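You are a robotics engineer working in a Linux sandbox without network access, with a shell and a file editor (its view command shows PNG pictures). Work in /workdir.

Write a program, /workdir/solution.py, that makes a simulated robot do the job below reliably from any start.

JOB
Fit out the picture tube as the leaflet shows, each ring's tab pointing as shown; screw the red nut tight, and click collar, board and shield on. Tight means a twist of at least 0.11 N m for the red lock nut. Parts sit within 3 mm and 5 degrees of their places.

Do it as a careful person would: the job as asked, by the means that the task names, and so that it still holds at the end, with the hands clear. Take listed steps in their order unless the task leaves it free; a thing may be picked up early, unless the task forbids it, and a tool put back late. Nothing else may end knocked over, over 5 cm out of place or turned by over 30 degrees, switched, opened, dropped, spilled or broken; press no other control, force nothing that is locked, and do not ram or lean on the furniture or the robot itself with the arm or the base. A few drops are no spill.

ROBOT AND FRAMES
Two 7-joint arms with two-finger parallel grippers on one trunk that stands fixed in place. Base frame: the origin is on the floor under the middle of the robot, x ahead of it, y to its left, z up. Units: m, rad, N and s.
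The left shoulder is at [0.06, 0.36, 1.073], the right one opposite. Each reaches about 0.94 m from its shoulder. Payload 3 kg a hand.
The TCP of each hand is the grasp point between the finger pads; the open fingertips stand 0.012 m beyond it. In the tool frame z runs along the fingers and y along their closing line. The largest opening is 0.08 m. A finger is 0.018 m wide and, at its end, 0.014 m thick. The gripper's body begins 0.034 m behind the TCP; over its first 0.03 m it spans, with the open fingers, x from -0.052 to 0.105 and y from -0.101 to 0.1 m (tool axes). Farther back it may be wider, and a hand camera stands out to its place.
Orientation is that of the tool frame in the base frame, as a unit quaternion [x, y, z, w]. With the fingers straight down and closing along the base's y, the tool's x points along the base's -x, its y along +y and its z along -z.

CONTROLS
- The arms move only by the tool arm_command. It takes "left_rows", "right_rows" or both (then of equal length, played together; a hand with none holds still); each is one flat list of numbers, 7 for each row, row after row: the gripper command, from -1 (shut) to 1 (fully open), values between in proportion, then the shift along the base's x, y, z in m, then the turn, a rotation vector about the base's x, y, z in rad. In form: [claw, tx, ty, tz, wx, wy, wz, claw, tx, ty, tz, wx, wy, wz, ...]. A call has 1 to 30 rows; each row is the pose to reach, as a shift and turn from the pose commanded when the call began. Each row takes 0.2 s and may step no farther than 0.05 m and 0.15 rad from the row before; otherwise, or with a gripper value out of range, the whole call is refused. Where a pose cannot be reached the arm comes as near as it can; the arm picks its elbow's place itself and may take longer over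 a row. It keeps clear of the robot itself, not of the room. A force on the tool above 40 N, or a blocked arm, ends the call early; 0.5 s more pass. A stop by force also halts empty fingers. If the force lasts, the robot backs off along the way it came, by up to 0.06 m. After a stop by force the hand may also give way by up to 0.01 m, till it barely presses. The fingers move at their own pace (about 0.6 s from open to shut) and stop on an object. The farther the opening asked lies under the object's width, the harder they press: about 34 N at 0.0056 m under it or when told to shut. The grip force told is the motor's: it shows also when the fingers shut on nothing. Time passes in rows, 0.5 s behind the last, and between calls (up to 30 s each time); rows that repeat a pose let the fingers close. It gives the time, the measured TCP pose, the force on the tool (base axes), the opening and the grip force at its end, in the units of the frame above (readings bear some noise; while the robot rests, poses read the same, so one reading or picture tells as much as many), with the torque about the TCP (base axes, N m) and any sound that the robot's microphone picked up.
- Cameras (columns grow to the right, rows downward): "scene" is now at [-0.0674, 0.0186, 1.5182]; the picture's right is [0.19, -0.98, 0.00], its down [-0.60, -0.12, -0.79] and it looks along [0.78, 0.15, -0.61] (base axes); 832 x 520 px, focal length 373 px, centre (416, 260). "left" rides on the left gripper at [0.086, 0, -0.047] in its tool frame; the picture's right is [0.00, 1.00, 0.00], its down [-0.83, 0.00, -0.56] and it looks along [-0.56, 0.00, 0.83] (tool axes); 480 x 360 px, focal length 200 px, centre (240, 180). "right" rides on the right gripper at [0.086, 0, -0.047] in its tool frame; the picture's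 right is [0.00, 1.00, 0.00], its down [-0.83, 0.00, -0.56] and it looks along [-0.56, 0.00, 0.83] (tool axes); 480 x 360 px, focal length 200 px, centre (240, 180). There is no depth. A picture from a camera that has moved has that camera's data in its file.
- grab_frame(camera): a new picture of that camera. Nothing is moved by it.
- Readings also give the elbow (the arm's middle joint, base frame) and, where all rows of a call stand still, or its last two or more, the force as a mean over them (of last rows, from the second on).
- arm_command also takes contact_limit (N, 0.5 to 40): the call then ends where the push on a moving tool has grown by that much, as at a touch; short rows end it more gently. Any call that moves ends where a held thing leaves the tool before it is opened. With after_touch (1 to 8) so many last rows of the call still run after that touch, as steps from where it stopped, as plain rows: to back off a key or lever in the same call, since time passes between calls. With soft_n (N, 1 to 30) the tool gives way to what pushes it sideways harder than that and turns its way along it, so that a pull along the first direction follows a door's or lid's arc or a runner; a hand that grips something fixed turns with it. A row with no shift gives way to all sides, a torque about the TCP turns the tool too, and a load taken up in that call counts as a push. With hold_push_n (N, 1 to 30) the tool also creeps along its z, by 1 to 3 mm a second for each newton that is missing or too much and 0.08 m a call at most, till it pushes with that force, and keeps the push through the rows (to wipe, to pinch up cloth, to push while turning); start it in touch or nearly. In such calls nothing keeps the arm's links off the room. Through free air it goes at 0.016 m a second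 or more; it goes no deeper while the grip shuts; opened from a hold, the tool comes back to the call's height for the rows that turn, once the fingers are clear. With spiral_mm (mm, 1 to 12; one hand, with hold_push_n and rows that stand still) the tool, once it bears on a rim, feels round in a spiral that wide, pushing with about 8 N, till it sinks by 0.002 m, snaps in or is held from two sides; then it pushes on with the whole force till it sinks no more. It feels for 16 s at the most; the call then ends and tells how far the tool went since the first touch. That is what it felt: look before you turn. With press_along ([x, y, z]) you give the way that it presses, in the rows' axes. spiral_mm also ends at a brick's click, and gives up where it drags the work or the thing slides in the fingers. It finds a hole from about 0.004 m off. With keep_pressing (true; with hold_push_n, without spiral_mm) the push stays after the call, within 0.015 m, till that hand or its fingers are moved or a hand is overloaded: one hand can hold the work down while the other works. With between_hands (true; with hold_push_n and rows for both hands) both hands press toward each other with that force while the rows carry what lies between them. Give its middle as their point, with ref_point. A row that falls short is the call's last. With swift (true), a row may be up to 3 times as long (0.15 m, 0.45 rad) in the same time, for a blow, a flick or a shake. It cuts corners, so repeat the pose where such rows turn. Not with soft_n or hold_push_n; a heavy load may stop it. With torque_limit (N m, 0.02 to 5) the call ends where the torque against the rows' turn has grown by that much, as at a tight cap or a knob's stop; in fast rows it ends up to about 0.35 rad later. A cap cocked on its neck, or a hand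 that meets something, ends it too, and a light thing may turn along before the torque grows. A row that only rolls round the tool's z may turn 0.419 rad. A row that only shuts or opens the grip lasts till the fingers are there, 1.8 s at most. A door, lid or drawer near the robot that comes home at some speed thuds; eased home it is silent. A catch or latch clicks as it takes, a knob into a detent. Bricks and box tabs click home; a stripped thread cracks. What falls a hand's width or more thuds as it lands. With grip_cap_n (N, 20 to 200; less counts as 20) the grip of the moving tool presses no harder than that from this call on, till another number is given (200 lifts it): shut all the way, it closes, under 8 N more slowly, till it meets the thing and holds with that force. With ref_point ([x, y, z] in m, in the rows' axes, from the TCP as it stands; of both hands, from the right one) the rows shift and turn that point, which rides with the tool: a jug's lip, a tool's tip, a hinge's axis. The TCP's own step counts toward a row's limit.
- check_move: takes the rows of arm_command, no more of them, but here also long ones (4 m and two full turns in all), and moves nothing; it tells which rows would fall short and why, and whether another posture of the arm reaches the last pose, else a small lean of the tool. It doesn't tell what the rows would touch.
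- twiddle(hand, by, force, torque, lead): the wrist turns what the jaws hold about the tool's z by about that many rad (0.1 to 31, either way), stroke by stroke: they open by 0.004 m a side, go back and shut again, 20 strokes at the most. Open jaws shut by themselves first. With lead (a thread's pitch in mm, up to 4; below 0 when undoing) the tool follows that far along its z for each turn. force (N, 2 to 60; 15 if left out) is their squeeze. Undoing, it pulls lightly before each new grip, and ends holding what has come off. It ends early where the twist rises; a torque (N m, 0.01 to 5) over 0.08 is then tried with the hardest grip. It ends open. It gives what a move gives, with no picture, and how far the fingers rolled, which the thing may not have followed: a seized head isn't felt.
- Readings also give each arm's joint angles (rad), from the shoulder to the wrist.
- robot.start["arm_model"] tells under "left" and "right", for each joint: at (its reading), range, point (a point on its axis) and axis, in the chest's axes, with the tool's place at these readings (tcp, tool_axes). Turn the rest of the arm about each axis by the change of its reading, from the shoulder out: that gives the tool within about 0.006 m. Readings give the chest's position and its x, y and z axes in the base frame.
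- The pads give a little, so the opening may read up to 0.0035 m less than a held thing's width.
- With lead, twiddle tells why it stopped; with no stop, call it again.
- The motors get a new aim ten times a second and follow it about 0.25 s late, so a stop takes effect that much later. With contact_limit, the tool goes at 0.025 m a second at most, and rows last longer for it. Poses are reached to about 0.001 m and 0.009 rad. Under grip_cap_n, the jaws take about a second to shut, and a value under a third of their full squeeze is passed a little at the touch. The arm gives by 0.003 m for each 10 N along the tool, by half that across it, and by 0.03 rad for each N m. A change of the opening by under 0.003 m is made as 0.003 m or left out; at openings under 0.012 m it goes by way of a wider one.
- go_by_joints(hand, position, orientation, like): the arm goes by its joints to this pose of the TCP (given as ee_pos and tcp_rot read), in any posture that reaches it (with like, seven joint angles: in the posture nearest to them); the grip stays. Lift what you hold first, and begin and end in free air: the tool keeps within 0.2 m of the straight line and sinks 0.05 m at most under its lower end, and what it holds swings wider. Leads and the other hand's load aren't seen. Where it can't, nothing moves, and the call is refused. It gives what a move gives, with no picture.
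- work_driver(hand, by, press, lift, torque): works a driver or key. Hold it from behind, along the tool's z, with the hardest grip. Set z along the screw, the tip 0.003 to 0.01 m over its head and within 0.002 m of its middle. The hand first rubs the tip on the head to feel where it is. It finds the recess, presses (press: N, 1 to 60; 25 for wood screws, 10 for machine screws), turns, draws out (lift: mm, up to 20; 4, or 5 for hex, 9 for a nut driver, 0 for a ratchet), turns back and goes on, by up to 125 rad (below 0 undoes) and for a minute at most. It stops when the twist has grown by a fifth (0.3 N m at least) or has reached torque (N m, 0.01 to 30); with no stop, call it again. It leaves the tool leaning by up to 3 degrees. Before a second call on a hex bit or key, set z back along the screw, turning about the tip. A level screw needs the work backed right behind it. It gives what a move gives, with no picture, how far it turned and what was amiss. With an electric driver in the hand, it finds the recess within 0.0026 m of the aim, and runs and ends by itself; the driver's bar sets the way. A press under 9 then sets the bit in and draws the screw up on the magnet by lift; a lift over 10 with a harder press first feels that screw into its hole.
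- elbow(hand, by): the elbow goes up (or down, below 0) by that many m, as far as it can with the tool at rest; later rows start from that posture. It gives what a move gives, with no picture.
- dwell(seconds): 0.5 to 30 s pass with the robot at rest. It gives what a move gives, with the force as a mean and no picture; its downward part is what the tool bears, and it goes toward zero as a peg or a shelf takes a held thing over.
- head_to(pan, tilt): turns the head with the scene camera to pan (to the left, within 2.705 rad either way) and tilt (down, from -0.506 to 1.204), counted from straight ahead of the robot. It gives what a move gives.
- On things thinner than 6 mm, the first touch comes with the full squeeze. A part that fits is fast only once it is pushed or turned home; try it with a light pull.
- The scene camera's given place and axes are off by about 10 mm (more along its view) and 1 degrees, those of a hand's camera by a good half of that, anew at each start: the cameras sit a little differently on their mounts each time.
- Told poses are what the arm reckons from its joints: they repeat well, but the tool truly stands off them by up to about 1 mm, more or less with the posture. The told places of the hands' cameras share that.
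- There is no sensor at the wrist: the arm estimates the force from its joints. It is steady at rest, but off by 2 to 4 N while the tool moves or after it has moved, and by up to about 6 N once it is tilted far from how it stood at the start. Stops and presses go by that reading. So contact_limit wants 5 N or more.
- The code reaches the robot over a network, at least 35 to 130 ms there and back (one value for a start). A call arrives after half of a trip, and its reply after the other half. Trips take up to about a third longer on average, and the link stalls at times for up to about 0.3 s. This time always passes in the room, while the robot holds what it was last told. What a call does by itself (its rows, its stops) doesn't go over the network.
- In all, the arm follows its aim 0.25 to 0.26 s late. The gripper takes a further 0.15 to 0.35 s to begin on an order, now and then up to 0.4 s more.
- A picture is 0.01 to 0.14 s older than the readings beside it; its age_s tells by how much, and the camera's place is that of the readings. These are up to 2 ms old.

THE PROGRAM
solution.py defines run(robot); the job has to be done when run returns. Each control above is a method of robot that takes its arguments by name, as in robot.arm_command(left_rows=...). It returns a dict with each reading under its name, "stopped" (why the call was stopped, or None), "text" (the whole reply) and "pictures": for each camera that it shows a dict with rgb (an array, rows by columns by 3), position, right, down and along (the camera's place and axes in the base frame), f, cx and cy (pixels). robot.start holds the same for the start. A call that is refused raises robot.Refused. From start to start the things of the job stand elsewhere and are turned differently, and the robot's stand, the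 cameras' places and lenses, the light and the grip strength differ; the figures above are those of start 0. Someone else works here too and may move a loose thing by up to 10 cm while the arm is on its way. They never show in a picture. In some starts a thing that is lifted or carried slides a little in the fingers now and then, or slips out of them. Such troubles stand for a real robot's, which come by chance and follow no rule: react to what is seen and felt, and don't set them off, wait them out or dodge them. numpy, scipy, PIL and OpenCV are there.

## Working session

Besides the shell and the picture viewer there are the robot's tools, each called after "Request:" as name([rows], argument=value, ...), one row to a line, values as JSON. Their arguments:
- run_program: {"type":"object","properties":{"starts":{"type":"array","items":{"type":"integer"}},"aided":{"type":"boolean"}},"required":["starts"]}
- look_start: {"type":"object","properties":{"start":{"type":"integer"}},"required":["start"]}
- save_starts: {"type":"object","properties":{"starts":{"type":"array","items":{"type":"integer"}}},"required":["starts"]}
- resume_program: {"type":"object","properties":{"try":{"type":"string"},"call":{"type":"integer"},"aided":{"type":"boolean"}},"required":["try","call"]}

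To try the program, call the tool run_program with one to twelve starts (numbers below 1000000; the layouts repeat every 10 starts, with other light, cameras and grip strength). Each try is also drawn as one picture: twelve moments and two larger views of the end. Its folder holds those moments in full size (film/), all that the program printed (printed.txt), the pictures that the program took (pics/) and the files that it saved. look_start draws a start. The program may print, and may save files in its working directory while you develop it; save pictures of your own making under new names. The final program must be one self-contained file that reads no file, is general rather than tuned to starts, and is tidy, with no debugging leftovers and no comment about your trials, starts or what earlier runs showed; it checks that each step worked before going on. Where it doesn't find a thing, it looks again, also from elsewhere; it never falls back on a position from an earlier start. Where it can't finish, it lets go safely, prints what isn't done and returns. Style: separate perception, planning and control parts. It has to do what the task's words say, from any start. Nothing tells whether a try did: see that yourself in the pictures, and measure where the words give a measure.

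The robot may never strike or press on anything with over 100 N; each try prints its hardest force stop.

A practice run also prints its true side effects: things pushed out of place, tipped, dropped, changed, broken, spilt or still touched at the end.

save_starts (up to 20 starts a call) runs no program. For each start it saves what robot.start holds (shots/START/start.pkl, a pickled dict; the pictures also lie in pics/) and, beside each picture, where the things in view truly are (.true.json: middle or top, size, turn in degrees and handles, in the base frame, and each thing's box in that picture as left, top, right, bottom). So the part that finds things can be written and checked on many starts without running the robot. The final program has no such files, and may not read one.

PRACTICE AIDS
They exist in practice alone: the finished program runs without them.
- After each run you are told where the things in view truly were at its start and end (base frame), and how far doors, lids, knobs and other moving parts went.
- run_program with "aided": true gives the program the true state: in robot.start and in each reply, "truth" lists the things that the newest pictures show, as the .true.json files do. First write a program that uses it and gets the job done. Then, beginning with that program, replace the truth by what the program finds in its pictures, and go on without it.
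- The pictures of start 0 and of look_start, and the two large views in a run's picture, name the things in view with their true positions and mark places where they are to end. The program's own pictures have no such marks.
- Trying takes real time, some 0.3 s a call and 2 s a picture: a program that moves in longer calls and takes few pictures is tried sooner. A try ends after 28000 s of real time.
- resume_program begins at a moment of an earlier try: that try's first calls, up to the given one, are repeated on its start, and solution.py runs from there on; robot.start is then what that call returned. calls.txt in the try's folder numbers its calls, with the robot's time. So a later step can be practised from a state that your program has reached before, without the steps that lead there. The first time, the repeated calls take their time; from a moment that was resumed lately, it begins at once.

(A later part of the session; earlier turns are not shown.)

```bash
cd /workdir; cat src/30_camera.py src/32_fit.py
```

```text
# ======================================================================================
# Perception
# ======================================================================================

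# Colour classes as (low, high) ranges of hue (degrees), saturation and value, in a picture
# whose white balance and brightness have been evened out.
ANY = (-999, 999)
COLOURS = {
    "purple": ((253, 310), (0.2, 9), (0.15, 9)),
    "green": ((85, 175), (0.2, 9), (0.15, 9)),
    "yellow": ((40, 75), (0.4, 9), (0.4, 9)),
    "red": ((-25, 14), (0.42, 9), (0.15, 9)),
    "blue": ((200, 252), (0.2, 9), (0.15, 9)),
    "copper": ((11, 26), (0.54, 9), (0.2, 9)),
    "brown": ((16, 36), (0.54, 9), (0.25, 9)),
    "tan": ((14, 36), (0.38, 9), (0.22, 9)),
    "wood": ((20, 42), (0.25, 0.62), (0.2, 9)),
    "table": ((20, 42), (0.25, 0.7), (0.4, 9)),
    "white": (ANY, (-9, 0.24), (0.52, 9)),
    "steel": (ANY, (-9, 0.24), (0.36, 9)),
    "grey": (ANY, (-9, 0.2), (0.33, 9)),
    "dark": (ANY, ANY, (-9, 0.42)),
    "black": (ANY, (-9, 0.5), (-9, 0.35)),
}
LOOK_ALIKE = ({"white", "steel", "grey"}, {"dark", "black"}, {"copper", "brown", "tan", "wood"})


def alike(colour, other):
    return colour == other or any({colour, other} <= group for group in LOOK_ALIKE)


def colour_match(hsv, colour):
    """How well (0 to 1) each pixel fits a colour class."""
    match = np.ones(hsv.shape[:-1], np.float32)
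    for channel, ((low, high), softness) in enumerate(zip(COLOURS[colour], (6, 0.12, 0.14))):
        inside = np.minimum(hsv[..., channel] - low, high - hsv[..., channel])
        match *= np.clip(0.5 + inside / softness, 0, 1)
    return match


def sample(image, pixels):
    """Bilinear samples of `image` at pixels[..., (column, row)]."""
    flat = pixels.reshape(-1, 2).astype(np.float32)
    padded = np.zeros((len(flat) // 1000 + 1, 1000, 2), np.float32)
    padded.reshape(-1, 2)[:len(flat)] = flat
    values = cv2.remap(image, padded, None, cv2.INTER_LINEAR, borderMode=cv2.BORDER_REPLICATE)
    values = values.reshape(-1, *image.shape[2:])[:len(flat)]
    return values.reshape(pixels.shape[:-1] + image.shape[2:])


class View:
    """A picture of a hand camera with the place that it was taken from."""

    def __init__(self, picture, hand, tool, gap):
        self.hand, self.tool, self.gap = hand, tool, gap
        self.rgb = np.asarray(picture["rgb"], np.uint8)
        self.focal = float(picture["f"])
        self.centre = np.array([picture["cx"], picture["cy"]], float) - 0.5
        axes = np.array([picture["right"], picture["down"], picture["along"]], float).T
        self.told = pose(picture["position"], Rotation.from_matrix(axes).as_rotvec())
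        self.camera = self.told
        self.body = Body(hand_kind(round(gap / MM)), tool)
        self.maps = {}

    def finger_tint(self):
        """The colour cast, read off the grey fingers."""
        spots = [(0.0105, side * (self.gap / 2 + y), z) for side in (-1, 1)
                 for y in (0.008, 0.011, 0.014) for z in (-0.018, -0.021, -0.024)]
        colours = sample(self.rgb, self.project(apply(self.tool, np.array(spots)))[0]) + 1.0
        return np.median(colours / colours[:, 1:2], axis=0)

    def balance(self, tint):
        """Evens out the colour cast, and the brightness by that of the wood in view."""
        hsv = cv2.cvtColor(np.float32(self.rgb / (255 * tint)), cv2.COLOR_RGB2HSV)
        hsv[..., 0] = (hsv[..., 0] + 40) % 360 - 40
        wood = hsv[colour_match(hsv, "wood") > 0.5, 2]
        if len(wood) > 3000:
            hsv[..., 2] *= np.clip(0.62 / np.quantile(wood, 0.6), 0.7, 1.6)
        self.hsv, self.maps = hsv, {}
        self.open = self.open_mask()
        pixels = np.dstack(np.meshgrid(*map(np.arange, self.rgb.shape[1::-1]))).astype(float)
        self.steepness = np.float32(np.maximum(-self.rays(pixels)[..., 2], 0) * self.open)
        self.steepness[0], self.steepness[:, 0], self.steepness[:, -1] = 0, 0, 0
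        self.smooth = cv2.GaussianBlur(np.float32(self.rgb) / 255, (0, 0), 0.6)

    def colour(self, name):
        if name not in self.maps:
            self.maps[name] = colour_match(self.hsv, name)
        return self.maps[name]

    @property
    def eye(self):
        return self.camera[:3, 3]

    def project(self, points):
        """Pixels and depths of `points`."""
        local = (points - self.eye) @ self.camera[:3, :3]
        depth = np.maximum(local[..., 2], 1e-4)
        return self.centre + self.focal * local[..., :2] / depth[..., None], depth

    def rays(self, pixels):
        local = np.concatenate([(pixels - self.centre) / self.focal, np.ones_like(pixels[..., :1])], -1)
        return unit(local @ self.camera[:3, :3].T)

    def open_mask(self):
        """1 where the camera's own hand does not hide the room."""
        mask = np.ones(self.rgb.shape[:2], np.uint8)
        mask[338:] = 0
        for side in (-1, 1):
            corners = [(x, side * (self.gap / 2 + y), z) for x in (-0.014, 0.014)
                       for y, z in ((-0.004, 0.016), (0.018, 0.016), (-0.004, -0.04), (0.034, -0.04))]
            pixels, _ = self.project(apply(self.tool, np.array(corners)))
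            cv2.fillConvexPoly(mask, cv2.convexHull(np.int32(pixels.clip(-3000, 3000))), 0)
        return mask


class Calibration:
    """Finds how the hand cameras truly sit, from points that several views share."""

    MOUNT_SPREAD = np.array([8 * MM] * 3 + [0.8 * DEG] * 3)
    ARM_SPREAD = np.array([0.4 * MM] * 3 + [0.06 * DEG] * 3)

    def __init__(self):
        self.mount = {hand: np.zeros(6) for hand in HANDS}
        self.views, self.features, self.links = [], [], []
        self.points = np.zeros((0, 3))
        self.tint = {hand: np.ones(3) for hand in HANDS}

    def correct(self, view):
        view.camera = view.told @ pose(self.mount[view.hand][:3], self.mount[view.hand][3:])
        view.balance(self.tint[view.hand])

    def add(self, view):
        """Takes in a view and matches its features with those of the earlier ones."""
        self.correct(view)
        grey = cv2.cvtColor(view.rgb, cv2.COLOR_RGB2GRAY)
        sift = cv2.SIFT_create(900, contrastThreshold=0.015, enable_precise_upscale=True)
        keys, codes = sift.detectAndCompute(grey, view.open_mask())
        if len(keys) < 2:
            return
        pixels, codes = np.array([key.pt for key in keys]), unit(np.sqrt(codes))
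        for index, (other, (other_pixels, other_codes)) in enumerate(zip(self.views, self.features)):
            baseline = unit(other.eye - view.eye)
            mine, theirs = view.rays(pixels), other.rays(other_pixels)
            off_plane = np.abs(unit(np.cross(mine, baseline)) @ theirs.T)
            likeness = np.where(off_plane < 0.1, codes @ other_codes.T, 0)
            best = likeness.argmax(1)
            second, first = np.sqrt(np.abs(2 - 2 * np.partition(likeness, -2, axis=1)[:, -2:].T))
            good = (first < 0.72 * second) & (likeness.argmax(0)[best] == np.arange(len(best)))
            self.links += [((len(self.views), i), (index, best[i])) for i in np.flatnonzero(good)]
        self.views.append(view)
        self.features.append((pixels, codes))

    def _tracks(self):
        """View numbers, track numbers and pixels of the features seen three times or more."""
        first = np.cumsum([0] + [len(pixels) for pixels, _ in self.features])
        ends = np.array([[first[view] + i for view, i in link] for link in self.links]).reshape(-1, 2)
        graph = sparse.coo_matrix((np.ones(len(ends)), ends.T), (first[-1], first[-1]))
        track = sparse.csgraph.connected_components(graph, directed=False)[1]
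        view = np.repeat(np.arange(len(self.views)), np.diff(first))
        _, pair, repeats = np.unique(track * len(self.views) + view, return_inverse=True, return_counts=True)
        keep = repeats[pair] == 1
        keep &= np.bincount(track, keep)[track] >= 3
        pixels = np.concatenate([pixels for pixels, _ in self.features])
        return view[keep], np.unique(track[keep], return_inverse=True)[1], pixels[keep]

    def solve(self):
        """Bundle adjustment of the views' places, tied to the arms' readings by the mounts."""
        seen_in, track, pixels = self._tracks()
        if len(track) < 60:
            return False
        count, tracks = len(self.views), track.max() + 1
        focal = np.array([view.focal for view in self.views])[seen_in, None]
        slopes = (pixels - np.array([view.centre for view in self.views])[seen_in]) / focal
        state = np.array([self.mount[view.hand] for view in self.views] + [self.mount[h] for h in HANDS])
        ties = np.eye(count + 2)
        ties[np.arange(count), [count + HANDS.index(view.hand) for view in self.views]] = -1
        ties = np.kron(ties, np.eye(6)) / np.r_[np.tile(self.ARM_SPREAD, count), np.tile(self.MOUNT_SPREAD, 2)][:, None]
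        weight = np.ones(len(track))
        for scale in np.geomspace(6, 0.4, 14):
            cameras = np.array([view.told @ pose(s[:3], s[3:]) for view, s in zip(self.views, state)])
            axes, eyes = cameras[seen_in, :3, :3], cameras[seen_in, :3, 3]
            by_point = np.concatenate([np.tile(np.eye(2), (len(track), 1, 1)), -slopes[..., None]], 2)
            planes = by_point @ axes.transpose(0, 2, 1)
            for _ in range(2):
                normal = np.einsum("n,nki,nkj->nij", weight, planes, planes)
                total, moment = np.zeros((tracks, 3, 3)), np.zeros((tracks, 3))
                np.add.at(total, track, normal)
                np.add.at(moment, track, np.einsum("nij,nj->ni", normal, eyes))
                spreads = np.linalg.inv(total + 1e-9 * np.eye(3))
                points = np.einsum("nij,nj->ni", spreads, moment)
                local = np.einsum("nji,nj->ni", axes, points[track] - eyes)
                gain = focal[:, 0] / np.maximum(local[:, 2], 0.03)
                miss = np.einsum("nki,ni->nk", by_point, local) * gain[:, None]
                trust = (1 + (norm(miss) / scale) ** 2) ** -2 * (local[:, 2] > 0.05)
                used, weight = weight, (trust + 1e-9) * gain ** 2 / 0.3 ** 2
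            by_camera = np.concatenate([-by_point, np.cross(by_point, local[:, None])], 2)
            own, pull = np.zeros((count + 2, 6, 6)), np.zeros((count + 2, 6))
            np.add.at(own, seen_in, np.einsum("n,nki,nkj->nij", used, by_camera, by_camera))
            np.add.at(pull, seen_in, np.einsum("n,nki,nk->ni", used / gain, by_camera, miss))
            shared = np.zeros((tracks, count + 2, 6, 3))
            shared[track, seen_in] = np.einsum("n,nki,nkj->nij", used, by_camera, planes)
            shared = shared.reshape(tracks, -1, 3)
            system = sparse.block_diag(own).toarray() + ties.T @ ties
            system -= np.tensordot(shared @ spreads, shared, ([0, 2], [0, 2]))
            state = state - np.linalg.solve(system, pull.ravel() + ties.T @ ties @ state.ravel()).reshape(-1, 6)
        for view, camera in zip(self.views, cameras):
            view.camera = camera
        for hand in {view.hand for view in self.views}:
            self.tint[hand] = np.median([view.finger_tint() for view in self.views if view.hand == hand], axis=0)
        for view in self.views:
            view.balance(self.tint[view.hand])
        self.mount = dict(zip(HANDS, state[count:]))
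        sound = np.bincount(track, norm(miss) < 0.8) >= 3
        self.points = points[sound & (np.trace(spreads, axis1=1, axis2=2) < (4 * MM) ** 2)]
        return len(self.points) >= 20


def colour_samples(kind, frame, eye, rays, cell, others=()):
    """What a grid of rays would show of a part, as {colour: (points, weights)}.

    The points are in the part's frame.  Those of a colour weigh positive, those just beside
    it negative, so that a perfect match sums to 1.  `cell` is the grid's pitch at the part.
    """
    reach, index, solids = cast([Body(kind, frame), *others], eye, rays.reshape(-1, 3))
    reach, index = reach.reshape(rays.shape[:2]), index.reshape(rays.shape[:2])
    own = (index >= 0) & (index < len(kind.shape))
    names = [solid.colour for solid in solids] + ["nothing"]
    found = {}
    for colour in sorted({solid.colour for solid in kind.shape} - {None}):
        inside = own & np.array([name == colour for name in names])[index]
        if inside.sum() < 4:
            continue
        gap, nearest = ndimage.distance_transform_edt(~inside, return_indices=True)
        differs = np.array([name is not None and not alike(name, colour) for name in names])[index]
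        beside = differs & (gap * cell < max(3.5 * MM, 0.06 * kind.radius, 1.5 * cell))
        depth = np.where(own, reach, reach[tuple(nearest)])
        points, weights = [], []
        for cells, sign in ((inside, 1), (beside, -1)):
            chosen = np.flatnonzero(cells)
            chosen = chosen[np.random.default_rng(0).permutation(len(chosen))[:120]]
            points.append(eye + rays.reshape(-1, 3)[chosen] * depth.ravel()[chosen, None])
            weights.append(np.full(len(chosen), sign * inside.sum() ** 0.33 / max(len(chosen), 20)))
        found[colour] = (apply(inverse(frame), np.concatenate(points)), np.concatenate(weights))
    total = sum(weights[weights > 0].sum() for _, weights in found.values())
    return {colour: (points, weights / total) for colour, (points, weights) in found.items()}


class Template:
    """The colours that a view should show of a part at about a given pose."""

    def __init__(self, kind, frame, view, others=()):
        self.view, self.samples = view, {}
        pixels, depth = view.project(apply(frame, kind.skin))
        scale = view.focal / np.median(depth)
        low = np.maximum(pixels.min(0) - 5 * MM * scale, 0)
        high = np.minimum(pixels.max(0) + 5 * MM * scale, view.rgb.shape[1::-1])
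        self.size = 0.0
        if (high - low).min() > 4 and depth.min() > 0.02:
            pitch = max((high - low).max() / 70, 0.7)
            grid = np.dstack(np.meshgrid(*[np.arange(a, b, pitch) for a, b in zip(low, high)]))
            others = [*others, view.body]
            self.samples = colour_samples(kind, frame, view.eye, view.rays(grid), pitch / scale, others)
            inside = ((pixels >= low) & (pixels <= high)).all(1).mean()
            self.size = scale * inside ** 2 * bool(self.samples)

    def scores(self, frames):
        """How well the picture fits the part at each of these poses (1: perfectly)."""
        total = np.zeros(len(frames))
        local = (inverse(self.view.camera) @ frames)[:, :3].astype(np.float32)
        for colour, (points, weights) in self.samples.items():
            seen = np.float32(np.c_[points, np.ones(len(points))]) @ local.transpose(0, 2, 1)
            pixels = seen[..., :2] * (self.view.focal / np.maximum(seen[..., 2:], 1e-3)) + self.view.centre
            total += sample(self.view.colour(colour), pixels) @ weights
        return total


def colour_scores(templates, frames):
    sizes = np.array([template.size for template in templates])
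    return sizes @ [template.scores(frames) for template in templates] / max(sizes.sum(), 1e-9)


def visible_edges(kind, frame, view, others):
    """The edges of a part that a view should show: points and directions in the part's
    frame, and the colours on their two sides (None where unknown or the same)."""
    eye = apply(inverse(frame), view.eye)
    spacing = max(2 * norm(eye) / view.focal, kind.radius / 40)
    edges = [(*solid.edges(eye, spacing), number) for number, solid in enumerate(kind.shape) if solid.sharp]
    points, directions = (np.concatenate([edge[k] for edge in edges]) for k in (0, 1))
    owner = np.concatenate([np.full(len(edge[0]), edge[2]) for edge in edges])
    pixels, across = edge_pixels(view, frame, points, directions)
    keep = ((pixels > 6) & (pixels < np.subtract(view.rgb.shape[1::-1], 7))).all(1)
    points, directions, owner, pixels, across = (a[keep] for a in (points, directions, owner, pixels, across))
    bodies = [Body(kind, frame), *others, view.body]
    rays = view.rays(np.concatenate([pixels + shift * across for shift in (-0.3, 0.3, -3, 3)]))
    reach, index, solids = cast(bodies, view.eye, rays)
    behind, index = reach.reshape(4, -1) - norm(apply(frame, points) - view.eye), index.reshape(4, -1)
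    mine = index[:2] == owner
    outline = (mine[0] != mine[1]) & (np.where(mine[0], behind[1], behind[0]) > -1.5 * MM)
    crease = mine.all(0) & (behind[:2].max(0) > -0.6 * MM)
    names = np.array([solid.colour for solid in solids] + [None], object)
    at_hand = (index >= len(solids) - len(view.body.kind.shape)).any(0)
    keep = (outline | crease) & ~at_hand
    sides = names[index[:2, keep]]
    sides[:, [alike(*pair) for pair in sides.T]] = None
    return points[keep], directions[keep], sides


def edge_pixels(view, frame, points, directions):
    """Where edge points lie in a view, and the unit steps across the edges there."""
    pixels = view.project(apply(frame, points))[0]
    along = unit(view.project(apply(frame, points + 0.1 * MM * directions))[0] - pixels)
    return pixels, np.c_[-along[:, 1], along[:, 0]]


def match_edges(view, pixels, across, sides, slack):
    """How far across each edge the picture's edge lies, and how clear that is (0 to 1)."""
    offsets = np.arange(-2.5 * slack - 2, 2.5 * slack + 2.1, 0.5)
    line = pixels[:, None] + offsets[:, None] * across[:, None]
    colours = sample(view.smooth, line)
    slope = norm(colours[:, 2:] - colours[:, :-2])[:, 1:-1]
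    change = np.zeros(line.shape[:2])
    for colour in set(sides.ravel()) - {None}:
        sign = (sides[1] == colour) * 1.0 - (sides[0] == colour)
        change += sign[:, None] * sample(view.colour(colour), line)
    known = (sides != None).any(0)[:, None]  # noqa: E711
    expected = np.where(known, np.clip(0.3 + 1.5 * (change[:, 4:] - change[:, :-4]), 0, 1), 0.5)
    offsets = offsets[2:-2]
    peak = (slope[:, 1:-1] >= slope[:, 2:]) & (slope[:, 1:-1] > slope[:, :-2])
    clear = (slope / (slope + 0.08) * expected)[:, 1:-1] * peak
    best = (clear * np.exp(-0.5 * (offsets[1:-1] / slack) ** 2)).argmax(1)
    rows = np.arange(len(best))
    before, top, after = (slope[rows, best + k] for k in range(3))
    fine = 0.25 * (before - after) / np.minimum(before - 2 * top + after, -1e-6)
    return offsets[best + 1] + np.clip(fine, -0.25, 0.25), clear[rows, best]


class Fit:
    """Finds the pose of a part in some views, near a guess.

    `doubt` holds the guess's likely error along and about the three `axes`; `others` are
    bodies that may hide the part.  Results: frame, score (colours), support (edges).
    """

    def __init__(self, kind, views, guess, doubt, axes=np.eye(3), others=(), search=True):
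        self.kind, self.views, self.guess, self.others = kind, views, guess, list(others)
        self.basis = np.kron(np.eye(2), axes) * doubt
        self.frame, self.support, self.error = guess, 0.0, np.array(doubt)
        if search:
            self._search()
        for slack in (2.0, 1.2, 0.8):
            self._snap(slack)
        self.score = colour_scores(self._templates(), self.frame[None])[0]
        self.merit = self.score + self.support
        self.good = self.score > 0.2 and self.support > 0.5

    def _templates(self):
        return [Template(self.kind, self.frame, view, self.others) for view in self.views]

    def _search(self):
        """A narrowing random search for the pose at which the colours fit best."""
        random, middle, width = np.random.default_rng(0), np.zeros(6), np.full(6, 1.2)
        for round_number in range(6):
            if round_number % 3 == 0:
                templates = self._templates()
            tries = middle + width * np.r_[np.zeros((1, 6)), random.normal(size=(250, 6))]
            steps = tries @ self.basis.T
            frames = np.tile(self.guess, (len(steps), 1, 1))
            frames[:, :3, :3] = Rotation.from_rotvec(steps[:, 3:]).as_matrix() @ self.guess[:3, :3]
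            frames[:, :3, 3] += steps[:, :3]
            order = np.argsort(0.004 * (tries ** 2).sum(1) - colour_scores(templates, frames))
            middle, width = tries[order[0]], 0.45 * width + 0.3 * tries[order[:12]].std(0)
            self.frame = frames[order[0]]

    def _snap(self, slack):
        """Gauss-Newton steps that lay the part's edges on those in the pictures."""
        edges = [(view, *visible_edges(self.kind, self.frame, view, self.others)) for view in self.views]
        edges = [edge for edge in edges if len(edge[1]) > 8]
        prior = np.linalg.inv(self.basis @ self.basis.T)
        for _ in range(4 if edges else 0):
            system, pull, agree = prior.copy(), prior @ step_between(self.frame, self.guess), []
            for view, points, directions, sides in edges:
                pixels, across = edge_pixels(view, self.frame, points, directions)
                miss, clear = match_edges(view, pixels, across, sides, slack)
                world = apply(self.frame, points)
                slope = np.c_[across, -(across * (pixels - view.centre)).sum(1) / view.focal]
                slope = slope @ view.camera[:3, :3].T * view.focal / view.project(world)[1][:, None]
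                slope = np.c_[slope, np.cross(world - self.frame[:3, 3], slope)]
                weight = clear / (1 + (miss / (0.6 * slack)) ** 2) ** 2 * min(1, 150 / len(miss)) / 0.7 ** 2
                system += slope.T @ (slope * weight[:, None])
                pull += slope.T @ (weight * miss)
                agree.append((clear > 0.15) & (np.abs(miss) < 1))
            self.frame = nudged(self.frame, np.linalg.solve(system, pull))
            self.support = np.concatenate(agree).mean()
            self.error = np.sqrt(np.diag(np.linalg.inv(system)))
```

```bash
cd /workdir; cat src/34_search.py src/40_scene.py
```

```text
class Area:
    """A level rectangle: the pose of its middle and half its sizes along x and y."""

    def __init__(self, frame, half):
        self.frame, self.half = frame, np.asarray(half, float)

    @property
    def level(self):
        return self.frame[2, 3]

    def inset(self, points):
        """How far inside the rectangle's edges points lie, as seen from above."""
        return (self.half - np.abs(apply(inverse(self.frame), points)[..., :2])).min(-1)

    def around(self, point, reach):
        return Area(placed_at(self.frame, np.r_[point[:2], self.level]), (reach, reach))


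class TopView:
    """Views merged into pictures of an area from straight above, at any height over it."""

    def __init__(self, views, area, cell):
        self.views, self.cell, self.layers = views, cell, {}
        self.corner = area.frame @ pose((*-area.half, 0))
        self.size = tuple(np.ceil(2 * area.half / cell).astype(int) + 1)

    def place(self, column, row):
        return apply(self.corner, self.cell * np.stack([column, row, 0 * row], -1))

    def warp(self, view, image, height):
        """A view's image as it falls on the level at `height`."""
        grid = self.corner @ [[self.cell, 0, 0], [0, self.cell, 0], [0, 0, height], [0, 0, 1]]
        lens = np.array([[view.focal, 0, view.centre[0]], [0, view.focal, view.centre[1]], [0, 0, 1]])
        matrix = lens @ (inverse(view.camera) @ grid)[:3]
        depth = matrix[2, 0] * np.arange(self.size[0]) + matrix[2, 1] * np.arange(self.size[1])[:, None] + matrix[2, 2]
        warped = cv2.warpPerspective(image, matrix, self.size, flags=cv2.INTER_LINEAR | cv2.WARP_INVERSE_MAP)
        return warped * (depth > 0.03)

    def layer(self, colour, height):
        """The match with a colour at that height; nearer and steeper views count for more."""
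        step = round(height / (4 * MM))
        if (colour, step) not in self.layers:
            total, weights = 0, 1e-9
            for view in self.views:
                weight = view.steepness ** 6 / np.float32(view.eye[2] - self.corner[2, 3]) ** 4
                total = total + self.warp(view, view.colour(colour) * weight, step * 4 * MM)
                weights = weights + self.warp(view, weight, step * 4 * MM)
            self.layers[colour, step] = np.float32(total / weights)
        return self.layers[colour, step]

    def candidates(self, kind, lifts):
        """Yields upright poses for a part at one of the `lifts` with their scores, best first."""
        margin = int(np.ceil((1.06 * kind.radius + 5 * MM) / self.cell)) + 1
        ticks = np.arange(-margin, margin + 0.1, 0.5) * self.cell
        rays = unit(np.dstack([*np.meshgrid(ticks, ticks), np.full((len(ticks),) * 2, -20.0)]))
        samples = colour_samples(kind, np.eye(4), 20 * UP, rays, ticks[1] - ticks[0])
        yaws = spread(0, kind.period, min(15 * DEG, 2.5 * self.cell / kind.radius))
        best, choice = np.full(self.size[::-1], -9.0, np.float32), np.zeros(self.size[::-1], int)
        options = list(itertools.product(lifts, yaws))
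        for number, (lift, yaw) in enumerate(options):
            score = np.zeros_like(best)
            for colour, (points, weights) in samples.items():
                points = apply(upright(UP * lift, yaw), points)
                cells = np.round(points[:, :2] / self.cell).astype(int).clip(-margin, margin) + margin
                bands = np.round((points[:, 2] - lift) / (4 * self.cell))
                for band in np.unique(bands):
                    kernel, mine = np.zeros((2 * margin + 1,) * 2, np.float32), bands == band
                    np.add.at(kernel, (cells[mine, 1], cells[mine, 0]), weights[mine])
                    score += cv2.filter2D(self.layer(colour, points[mine, 2].mean()), -1, kernel)
            choice[score > best] = number
            best = np.maximum(best, score)
        while best.max() > 0.1:
            row, column = np.unravel_index(best.argmax(), best.shape)
            lift, yaw = options[choice[row, column]]
            yield self.corner @ upright((column * self.cell, row * self.cell, lift), yaw), best[row, column]
            cv2.circle(best, (int(column), int(row)), int(0.8 * kind.radius / self.cell), -9.0, -1)


def find_table(views, points):
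    """The table top: the wooden rectangle on the level where most feature points lie."""
    heights = np.sort(points[:, 2])
    counts = np.searchsorted(heights, heights + 0.025) - np.arange(len(heights))
    level = heights[counts.argmax() + counts.max() // 5]
    top = TopView(views, Area(pose((0.7, 0, level)), (0.7, 1.1)), 5 * MM)
    wood = cv2.morphologyEx(np.uint8(top.layer("table", 0) > 0.6), cv2.MORPH_OPEN, np.ones((3, 3)))
    labels, count = ndimage.label(ndimage.binary_dilation(wood, iterations=6))
    if not count:
        raise Failed("the table is not in view")
    rows, columns = np.nonzero(wood & (labels == np.bincount(labels[labels > 0]).argmax()))
    cells = top.place(columns, rows)
    boxes = []
    for yaw in np.arange(-90, 90, 0.5) * DEG:
        frame = upright(UP * level, yaw)
        low, high = np.quantile(cells[::3] @ frame[:3, :2], (0.005, 0.995), axis=0)
        boxes.append(Area(frame @ pose((*(low + high) / 2, 0)), (high - low) / 2))
    table = min((box for box in boxes if box.half[0] < box.half[1]), key=lambda box: box.half.prod())
    return Area(shifted(table.frame, grain_height(views, table) * UP), table.half + 5 * MM)


def grain_height(views, area):
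    """The height over an area at which the wood's grain agrees best between the views."""
    top, heights = TopView(views, area, 2.5 * MM), np.arange(-14, 8.1, 2) * MM
    grains = []
    for view in views:
        grey = np.log(view.smooth.sum(2) + 0.05)
        wood = cv2.erode(np.float32(view.colour("table") > 0.5) * view.steepness, np.ones((9, 9)))
        grains.append(np.clip(grey - cv2.GaussianBlur(grey, (0, 0), 3), -0.04, 0.04) * wood)
    agreement = []
    for height in heights:
        layers = np.array([top.warp(view, grain, height) for view, grain in zip(views, grains)])
        together, apart = (cv2.resize(sums, (5, 11), interpolation=cv2.INTER_AREA).ravel()
                           for sums in (layers.sum(0) ** 2, (layers ** 2).sum(0)))
        agreement.append(together / (apart + 1e-5))
    agreement = np.array(agreement).T
    best = agreement[:, 1:-1].argmax(1)
    before, peak, after = (agreement[np.arange(len(best)), best + k] for k in range(3))
    sharpness = 2 * peak - before - after
    levels = heights[best + 1] + (after - before) / np.maximum(sharpness, 1e-6) * MM
    clear = (peak > np.maximum(before, after)) & (sharpness >= np.median(sharpness))
    return np.quantile(levels[clear], 0.3) if clear.any() else 0.0


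def best_views(views, point, count):
    """The views that show a point from nearest by."""
    def distance(view):
        pixel, depth = view.project(point)
        shown = depth > 0.03 and np.abs(pixel - view.centre).max() < 400 and sample(view.steepness, pixel) > 0
        return norm(point - view.eye) if shown else np.inf
    return [view for view in sorted(views, key=distance)[:count] if np.isfinite(distance(view))]


def turned_to_mark(kind, frame, views, others):
    """A ring's or the yoke's pose, turned so that its front lies where its tab or terminal shows.

    If no view shows that mark, the front is put on the side that is seen least.
    """
    bearings = np.arange(72) * 5 * DEG
    outward = np.c_[np.cos(bearings), np.sin(bearings), 0 * bearings]
    if kind is YOKE:
        colour, points, normals = "tan", 26.5 * MM * outward + 28 * MM * UP, outward
    else:
        colour, points, normals = kind.shape[0].colour, 30 * MM * outward + kind.height * UP, UP
    points, normals = apply(frame, points), normals @ frame[:3, :3].T
    shown, weights = np.full(72, 0.3), np.ones(72)
    for view in views:
        pixels, depth = view.project(points)
        rays = unit(points - view.eye)
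        weight = (np.maximum(-(rays * normals).sum(1) - 0.15, 0) / depth) ** 2 * (sample(view.steepness, pixels) > 0)
        weight *= cast(others, view.eye, rays)[0] > norm(points - view.eye)
        shown, weights = shown + weight * sample(view.colour(colour), pixels), weights + weight
    evidence = ndimage.gaussian_filter1d(shown / weights, 3 if kind is YOKE else 1.5, mode="wrap")
    return frame @ upright((0, 0, 0), bearings[evidence.argmax()])


def paler_way_round(frame, views):
    """The ring board's pose or the one with the same posts the other way round, by its pale wood."""
    strip = np.array(list(itertools.product((65, 80), range(-120, 121, 10), [8]))) * MM

    def paleness(candidate):
        return sum(sample(view.hsv[..., 2] * view.colour("wood"), view.project(apply(candidate, strip))[0]).mean()
                   for view in views)
    return max(frame, frame @ upright((-40 * MM, 0, 0), np.pi), key=paleness)


def measure(kind, views, guess, slack, others=(), turned=False):
    """Fits a loose thing that lies within about `slack` of a guess, level or leaning.

    `turned` says that the guess may be turned quite wrongly.
    """
    turn, lean = np.clip(2 * slack / kind.radius, 2 * DEG, 15 * DEG), min(10 * DEG, 6 * MM / kind.radius)
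    fits = []
    for yaw in (0.0, *kind.mistakes) if turned else (0.0,):
        start = guess @ upright((0, 0, 0), yaw)
        fits.append(Fit(kind, views, upright(start[:3, 3], yaw_of(start)),
                        [slack, slack, min(slack, 4 * MM), 0.2 * DEG, 0.2 * DEG, turn], others=others))
        if kind not in (TUBE, TRAY):
            fits.append(Fit(kind, views, start, [slack, slack, slack, lean, lean, turn], others=others))
            fits[-1].merit -= 0.06
    fit = max(fits, key=lambda fit: fit.merit)
    if turned and kind in (YOKE, TRAY, *RINGS):
        guess = paler_way_round(fit.frame, views) if kind is TRAY else turned_to_mark(kind, fit.frame, views, others)
        lean = 3 * DEG if tilt_of(guess) > 1 * DEG else 0.2 * DEG
        fit = Fit(kind, views, guess, [2 * MM] * 3 + [lean, lean, min(turn, 5 * DEG)], others=others, search=False)
    return fit


def search(kind, views, area, others=(), taken=(), count=1):
    """The `count` best fits of a kind of part in an area, away from the `taken` bodies."""
    cell = max(2 * MM, round(kind.radius / 20, 3))
    lifts = (4 * MM, 16 * MM) if kind.height < 10 * MM and kind is not COIL else (0.0,)
    fits, scores = [], []
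    for frame, score in TopView(views, area, cell).candidates(kind, lifts):
        if any(body.distance(apply(frame, kind.skin)).min() < -2 * MM or
               norm(body.frame[:3, 3] - frame[:3, 3]) < 15 * MM for body in taken):
            continue
        if len(scores) >= count and (score < 0.6 * scores[count - 1] or len(scores) >= count + 3):
            break
        scores.append(score)
        near = best_views(views, frame[:3, 3], 4)
        if near:
            fits.append(measure(kind, near, frame, max(4 * MM, cell), others, turned=True))
    return sorted((fit for fit in fits if fit.good), key=lambda fit: -fit.merit)[:count]


def silhouettes(view, bodies):
    """1 where a view shows one of the bodies, or nearly."""
    mask = np.zeros_like(view.steepness)
    for body in bodies:
        for solid in body.kind.shape:
            pixels, depth = view.project(apply(body.frame, solid.edges(UP, 8 * MM)[0]))
            if depth.min() > 0.03:
                hull = cv2.convexHull(np.int32(pixels))
                cv2.fillConvexPoly(mask, hull, 1)
                cv2.polylines(mask, [hull], True, 1, 5)
    return mask


def find_leaflet(views, points, table, bodies):
    """The leaflet as a sloping slab through the feature points over the table, or None."""
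    points = points[(points[:, 2] > table.level + 0.02) & (table.inset(points) > 0)]
    if len(points) < 15:
        return None
    triples = points[np.random.default_rng(0).integers(len(points), size=(600, 3))]
    normals = unit(np.cross(triples[:, 1] - triples[:, 0], triples[:, 2] - triples[:, 0]))
    on = np.abs(np.einsum("tpi,ti->tp", points - triples[:, :1], normals)) < 4 * MM
    on &= (np.abs(np.abs(normals[:, 2]) - 0.55) < 0.35)[:, None]
    points = points[on[on.sum(1).argmax()]]
    if len(points) < 15:
        return None
    normal = np.linalg.svd(points - points.mean(0), full_matrices=False)[2][2]
    normal, along = normal * np.sign(normal[2]), unit(np.cross(UP, normal * np.sign(normal[2])))
    frame = np.eye(4)
    frame[:3] = np.c_[along, np.cross(normal, along), normal, points.mean(0)]
    frame = frame @ pose((0, (table.level - frame[2, 3]) / frame[2, 1], 0))
    sideways = np.arange(-100, 101) * 4 * MM
    grid = apply(frame, np.dstack(np.meshgrid(sideways, np.arange(0.01, 0.12, 0.01), 0)))
    paper, weights = 0, 0.1
    for view in views:
        pixels = view.project(grid)[0]
        weight = sample(view.steepness * (1 - silhouettes(view, bodies)), pixels)
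        paper, weights = paper + (weight * (1 - sample(view.colour("wood"), pixels))).sum(0), weights + weight.sum(0)
    runs = ndimage.label((paper / weights > 0.6) & (table.inset(grid[0]) > 0))[0]
    if not runs.any():
        return None
    ends = sideways[runs == np.bincount(runs[runs > 0]).argmax()][[0, -1]] / MM
    return Body(Kind("leaflet", [Box(None, ends, (0, 320), (-200, 2))]), frame)


class Clutter:
    """Whatever else stands on the table, as a grid of distances to it.

    Space counts as free where two views look through it at bare wood or at a known body.
    Tall things are taken to overhang at the top.
    """

    CELL = 8 * MM

    def __init__(self, views, table, bodies):
        top = TopView(views, table, self.CELL)
        levels, free = np.arange(0, 0.28, self.CELL), 0
        for view in views:
            wood = cv2.morphologyEx(cv2.medianBlur(view.colour("wood"), 3), cv2.MORPH_OPEN, np.ones((5, 5)))
            clear = np.maximum(wood > 0.5, silhouettes(view, bodies)) * view.open
            free += np.array([top.warp(view, clear, level) > 0.7 for level in levels])
        heights = self.CELL * (np.cumsum(free >= 2, 0) == 0).sum(0)
        heights *= table.inset(top.place(*np.meshgrid(*map(np.arange, top.size)))) > 0.025
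        heights *= ndimage.binary_opening(heights > 0, np.ones((2, 2)))
        tall = ndimage.binary_opening(heights > 0.14, np.ones((2, 2)))
        overhang = (ndimage.distance_transform_edt(~tall) * self.CELL < 0.045) & tall.any()
        solid = (levels[:, None, None] < heights) | (overhang & (levels > 0.14)[:, None, None])
        solid[0, -1, -1] = True
        self.corner, self.grid = top.corner, (ndimage.distance_transform_edt(~solid) - 1) * self.CELL

    def distance(self, points):
        cells = apply(inverse(self.corner), points)[:, ::-1] / self.CELL
        inside = np.clip(cells, 0, np.subtract(self.grid.shape, 1))
        near, beyond = ndimage.map_coordinates(self.grid, inside.T, order=1), norm(cells - inside) * self.CELL
        return np.where(beyond > 0, np.hypot(np.maximum(near, 0), beyond), near)


class Part(Body):
    """A thing of the job.  `views` holds the views taken of it where it now lies."""

    def __init__(self, kind, seat=None):
        super().__init__(kind, None)
        self.seat, self.lost, self.views = seat, True, []


class Scene:
    """What is known of the table and of all that is on it."""

    def __init__(self, table):
        self.table, self.clutter, self.fixtures = table, None, []
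        self.tube, self.tray = Part(TUBE), Part(TRAY)
        self.parts = [Part(kind, seat) for kind, seat in LEAFLET]
        self.loose = list(self.parts)

    @property
    def things(self):
        return [self.tube, *self.loose, self.tray]

    def others(self, *without):
        return [thing for thing in self.things if thing.frame is not None and thing not in without]

    def seat_of(self, part):
        return self.tube.frame @ part.seat

    def mount(self, part):
        """From now on the part counts as a piece of the tube."""
        self.loose.remove(part)
        shape = self.tube.kind.shape + [Moved(solid, part.seat) for solid in part.kind.shape]
        self.tube.kind = Kind(TUBE.name, shape, TUBE.period, TUBE.mistakes)

    def floor(self, points):
        """The level of the table or the ring board under each point."""
        on_tray = self.tray.frame is not None and Area(self.tray.frame, TRAY.shape[0].high[:2]).inset(points) > -MM
        return self.table.level + TRAY.shape[0].high[2] * on_tray

    def distance(self, points, without=None, reach=0.1):
        """The distance of points from all but the floor; beyond `reach`, a lower bound of it.

        Walls are assumed behind the table and a little beyond its ends.  Till the things on it
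        are mapped, the whole table counts as covered.
        """
        local = apply(inverse(self.table.frame), points)
        distances = np.minimum(self.table.half[0] - local[:, 0], self.table.half[1] + 0.23 - np.abs(local[:, 1]))
        if self.clutter is None:
            return np.minimum(distances, np.maximum(local[:, 2] - 0.24, -self.table.inset(points)))
        bodies = self.others(without, self.tray) + self.fixtures
        if self.tray.frame is not None:
            bodies.append(Body(POSTS, self.tray.frame))
        return np.min([distances, self.clutter.distance(points), *(body.distance(points, reach) for body in bodies)], 0)
```

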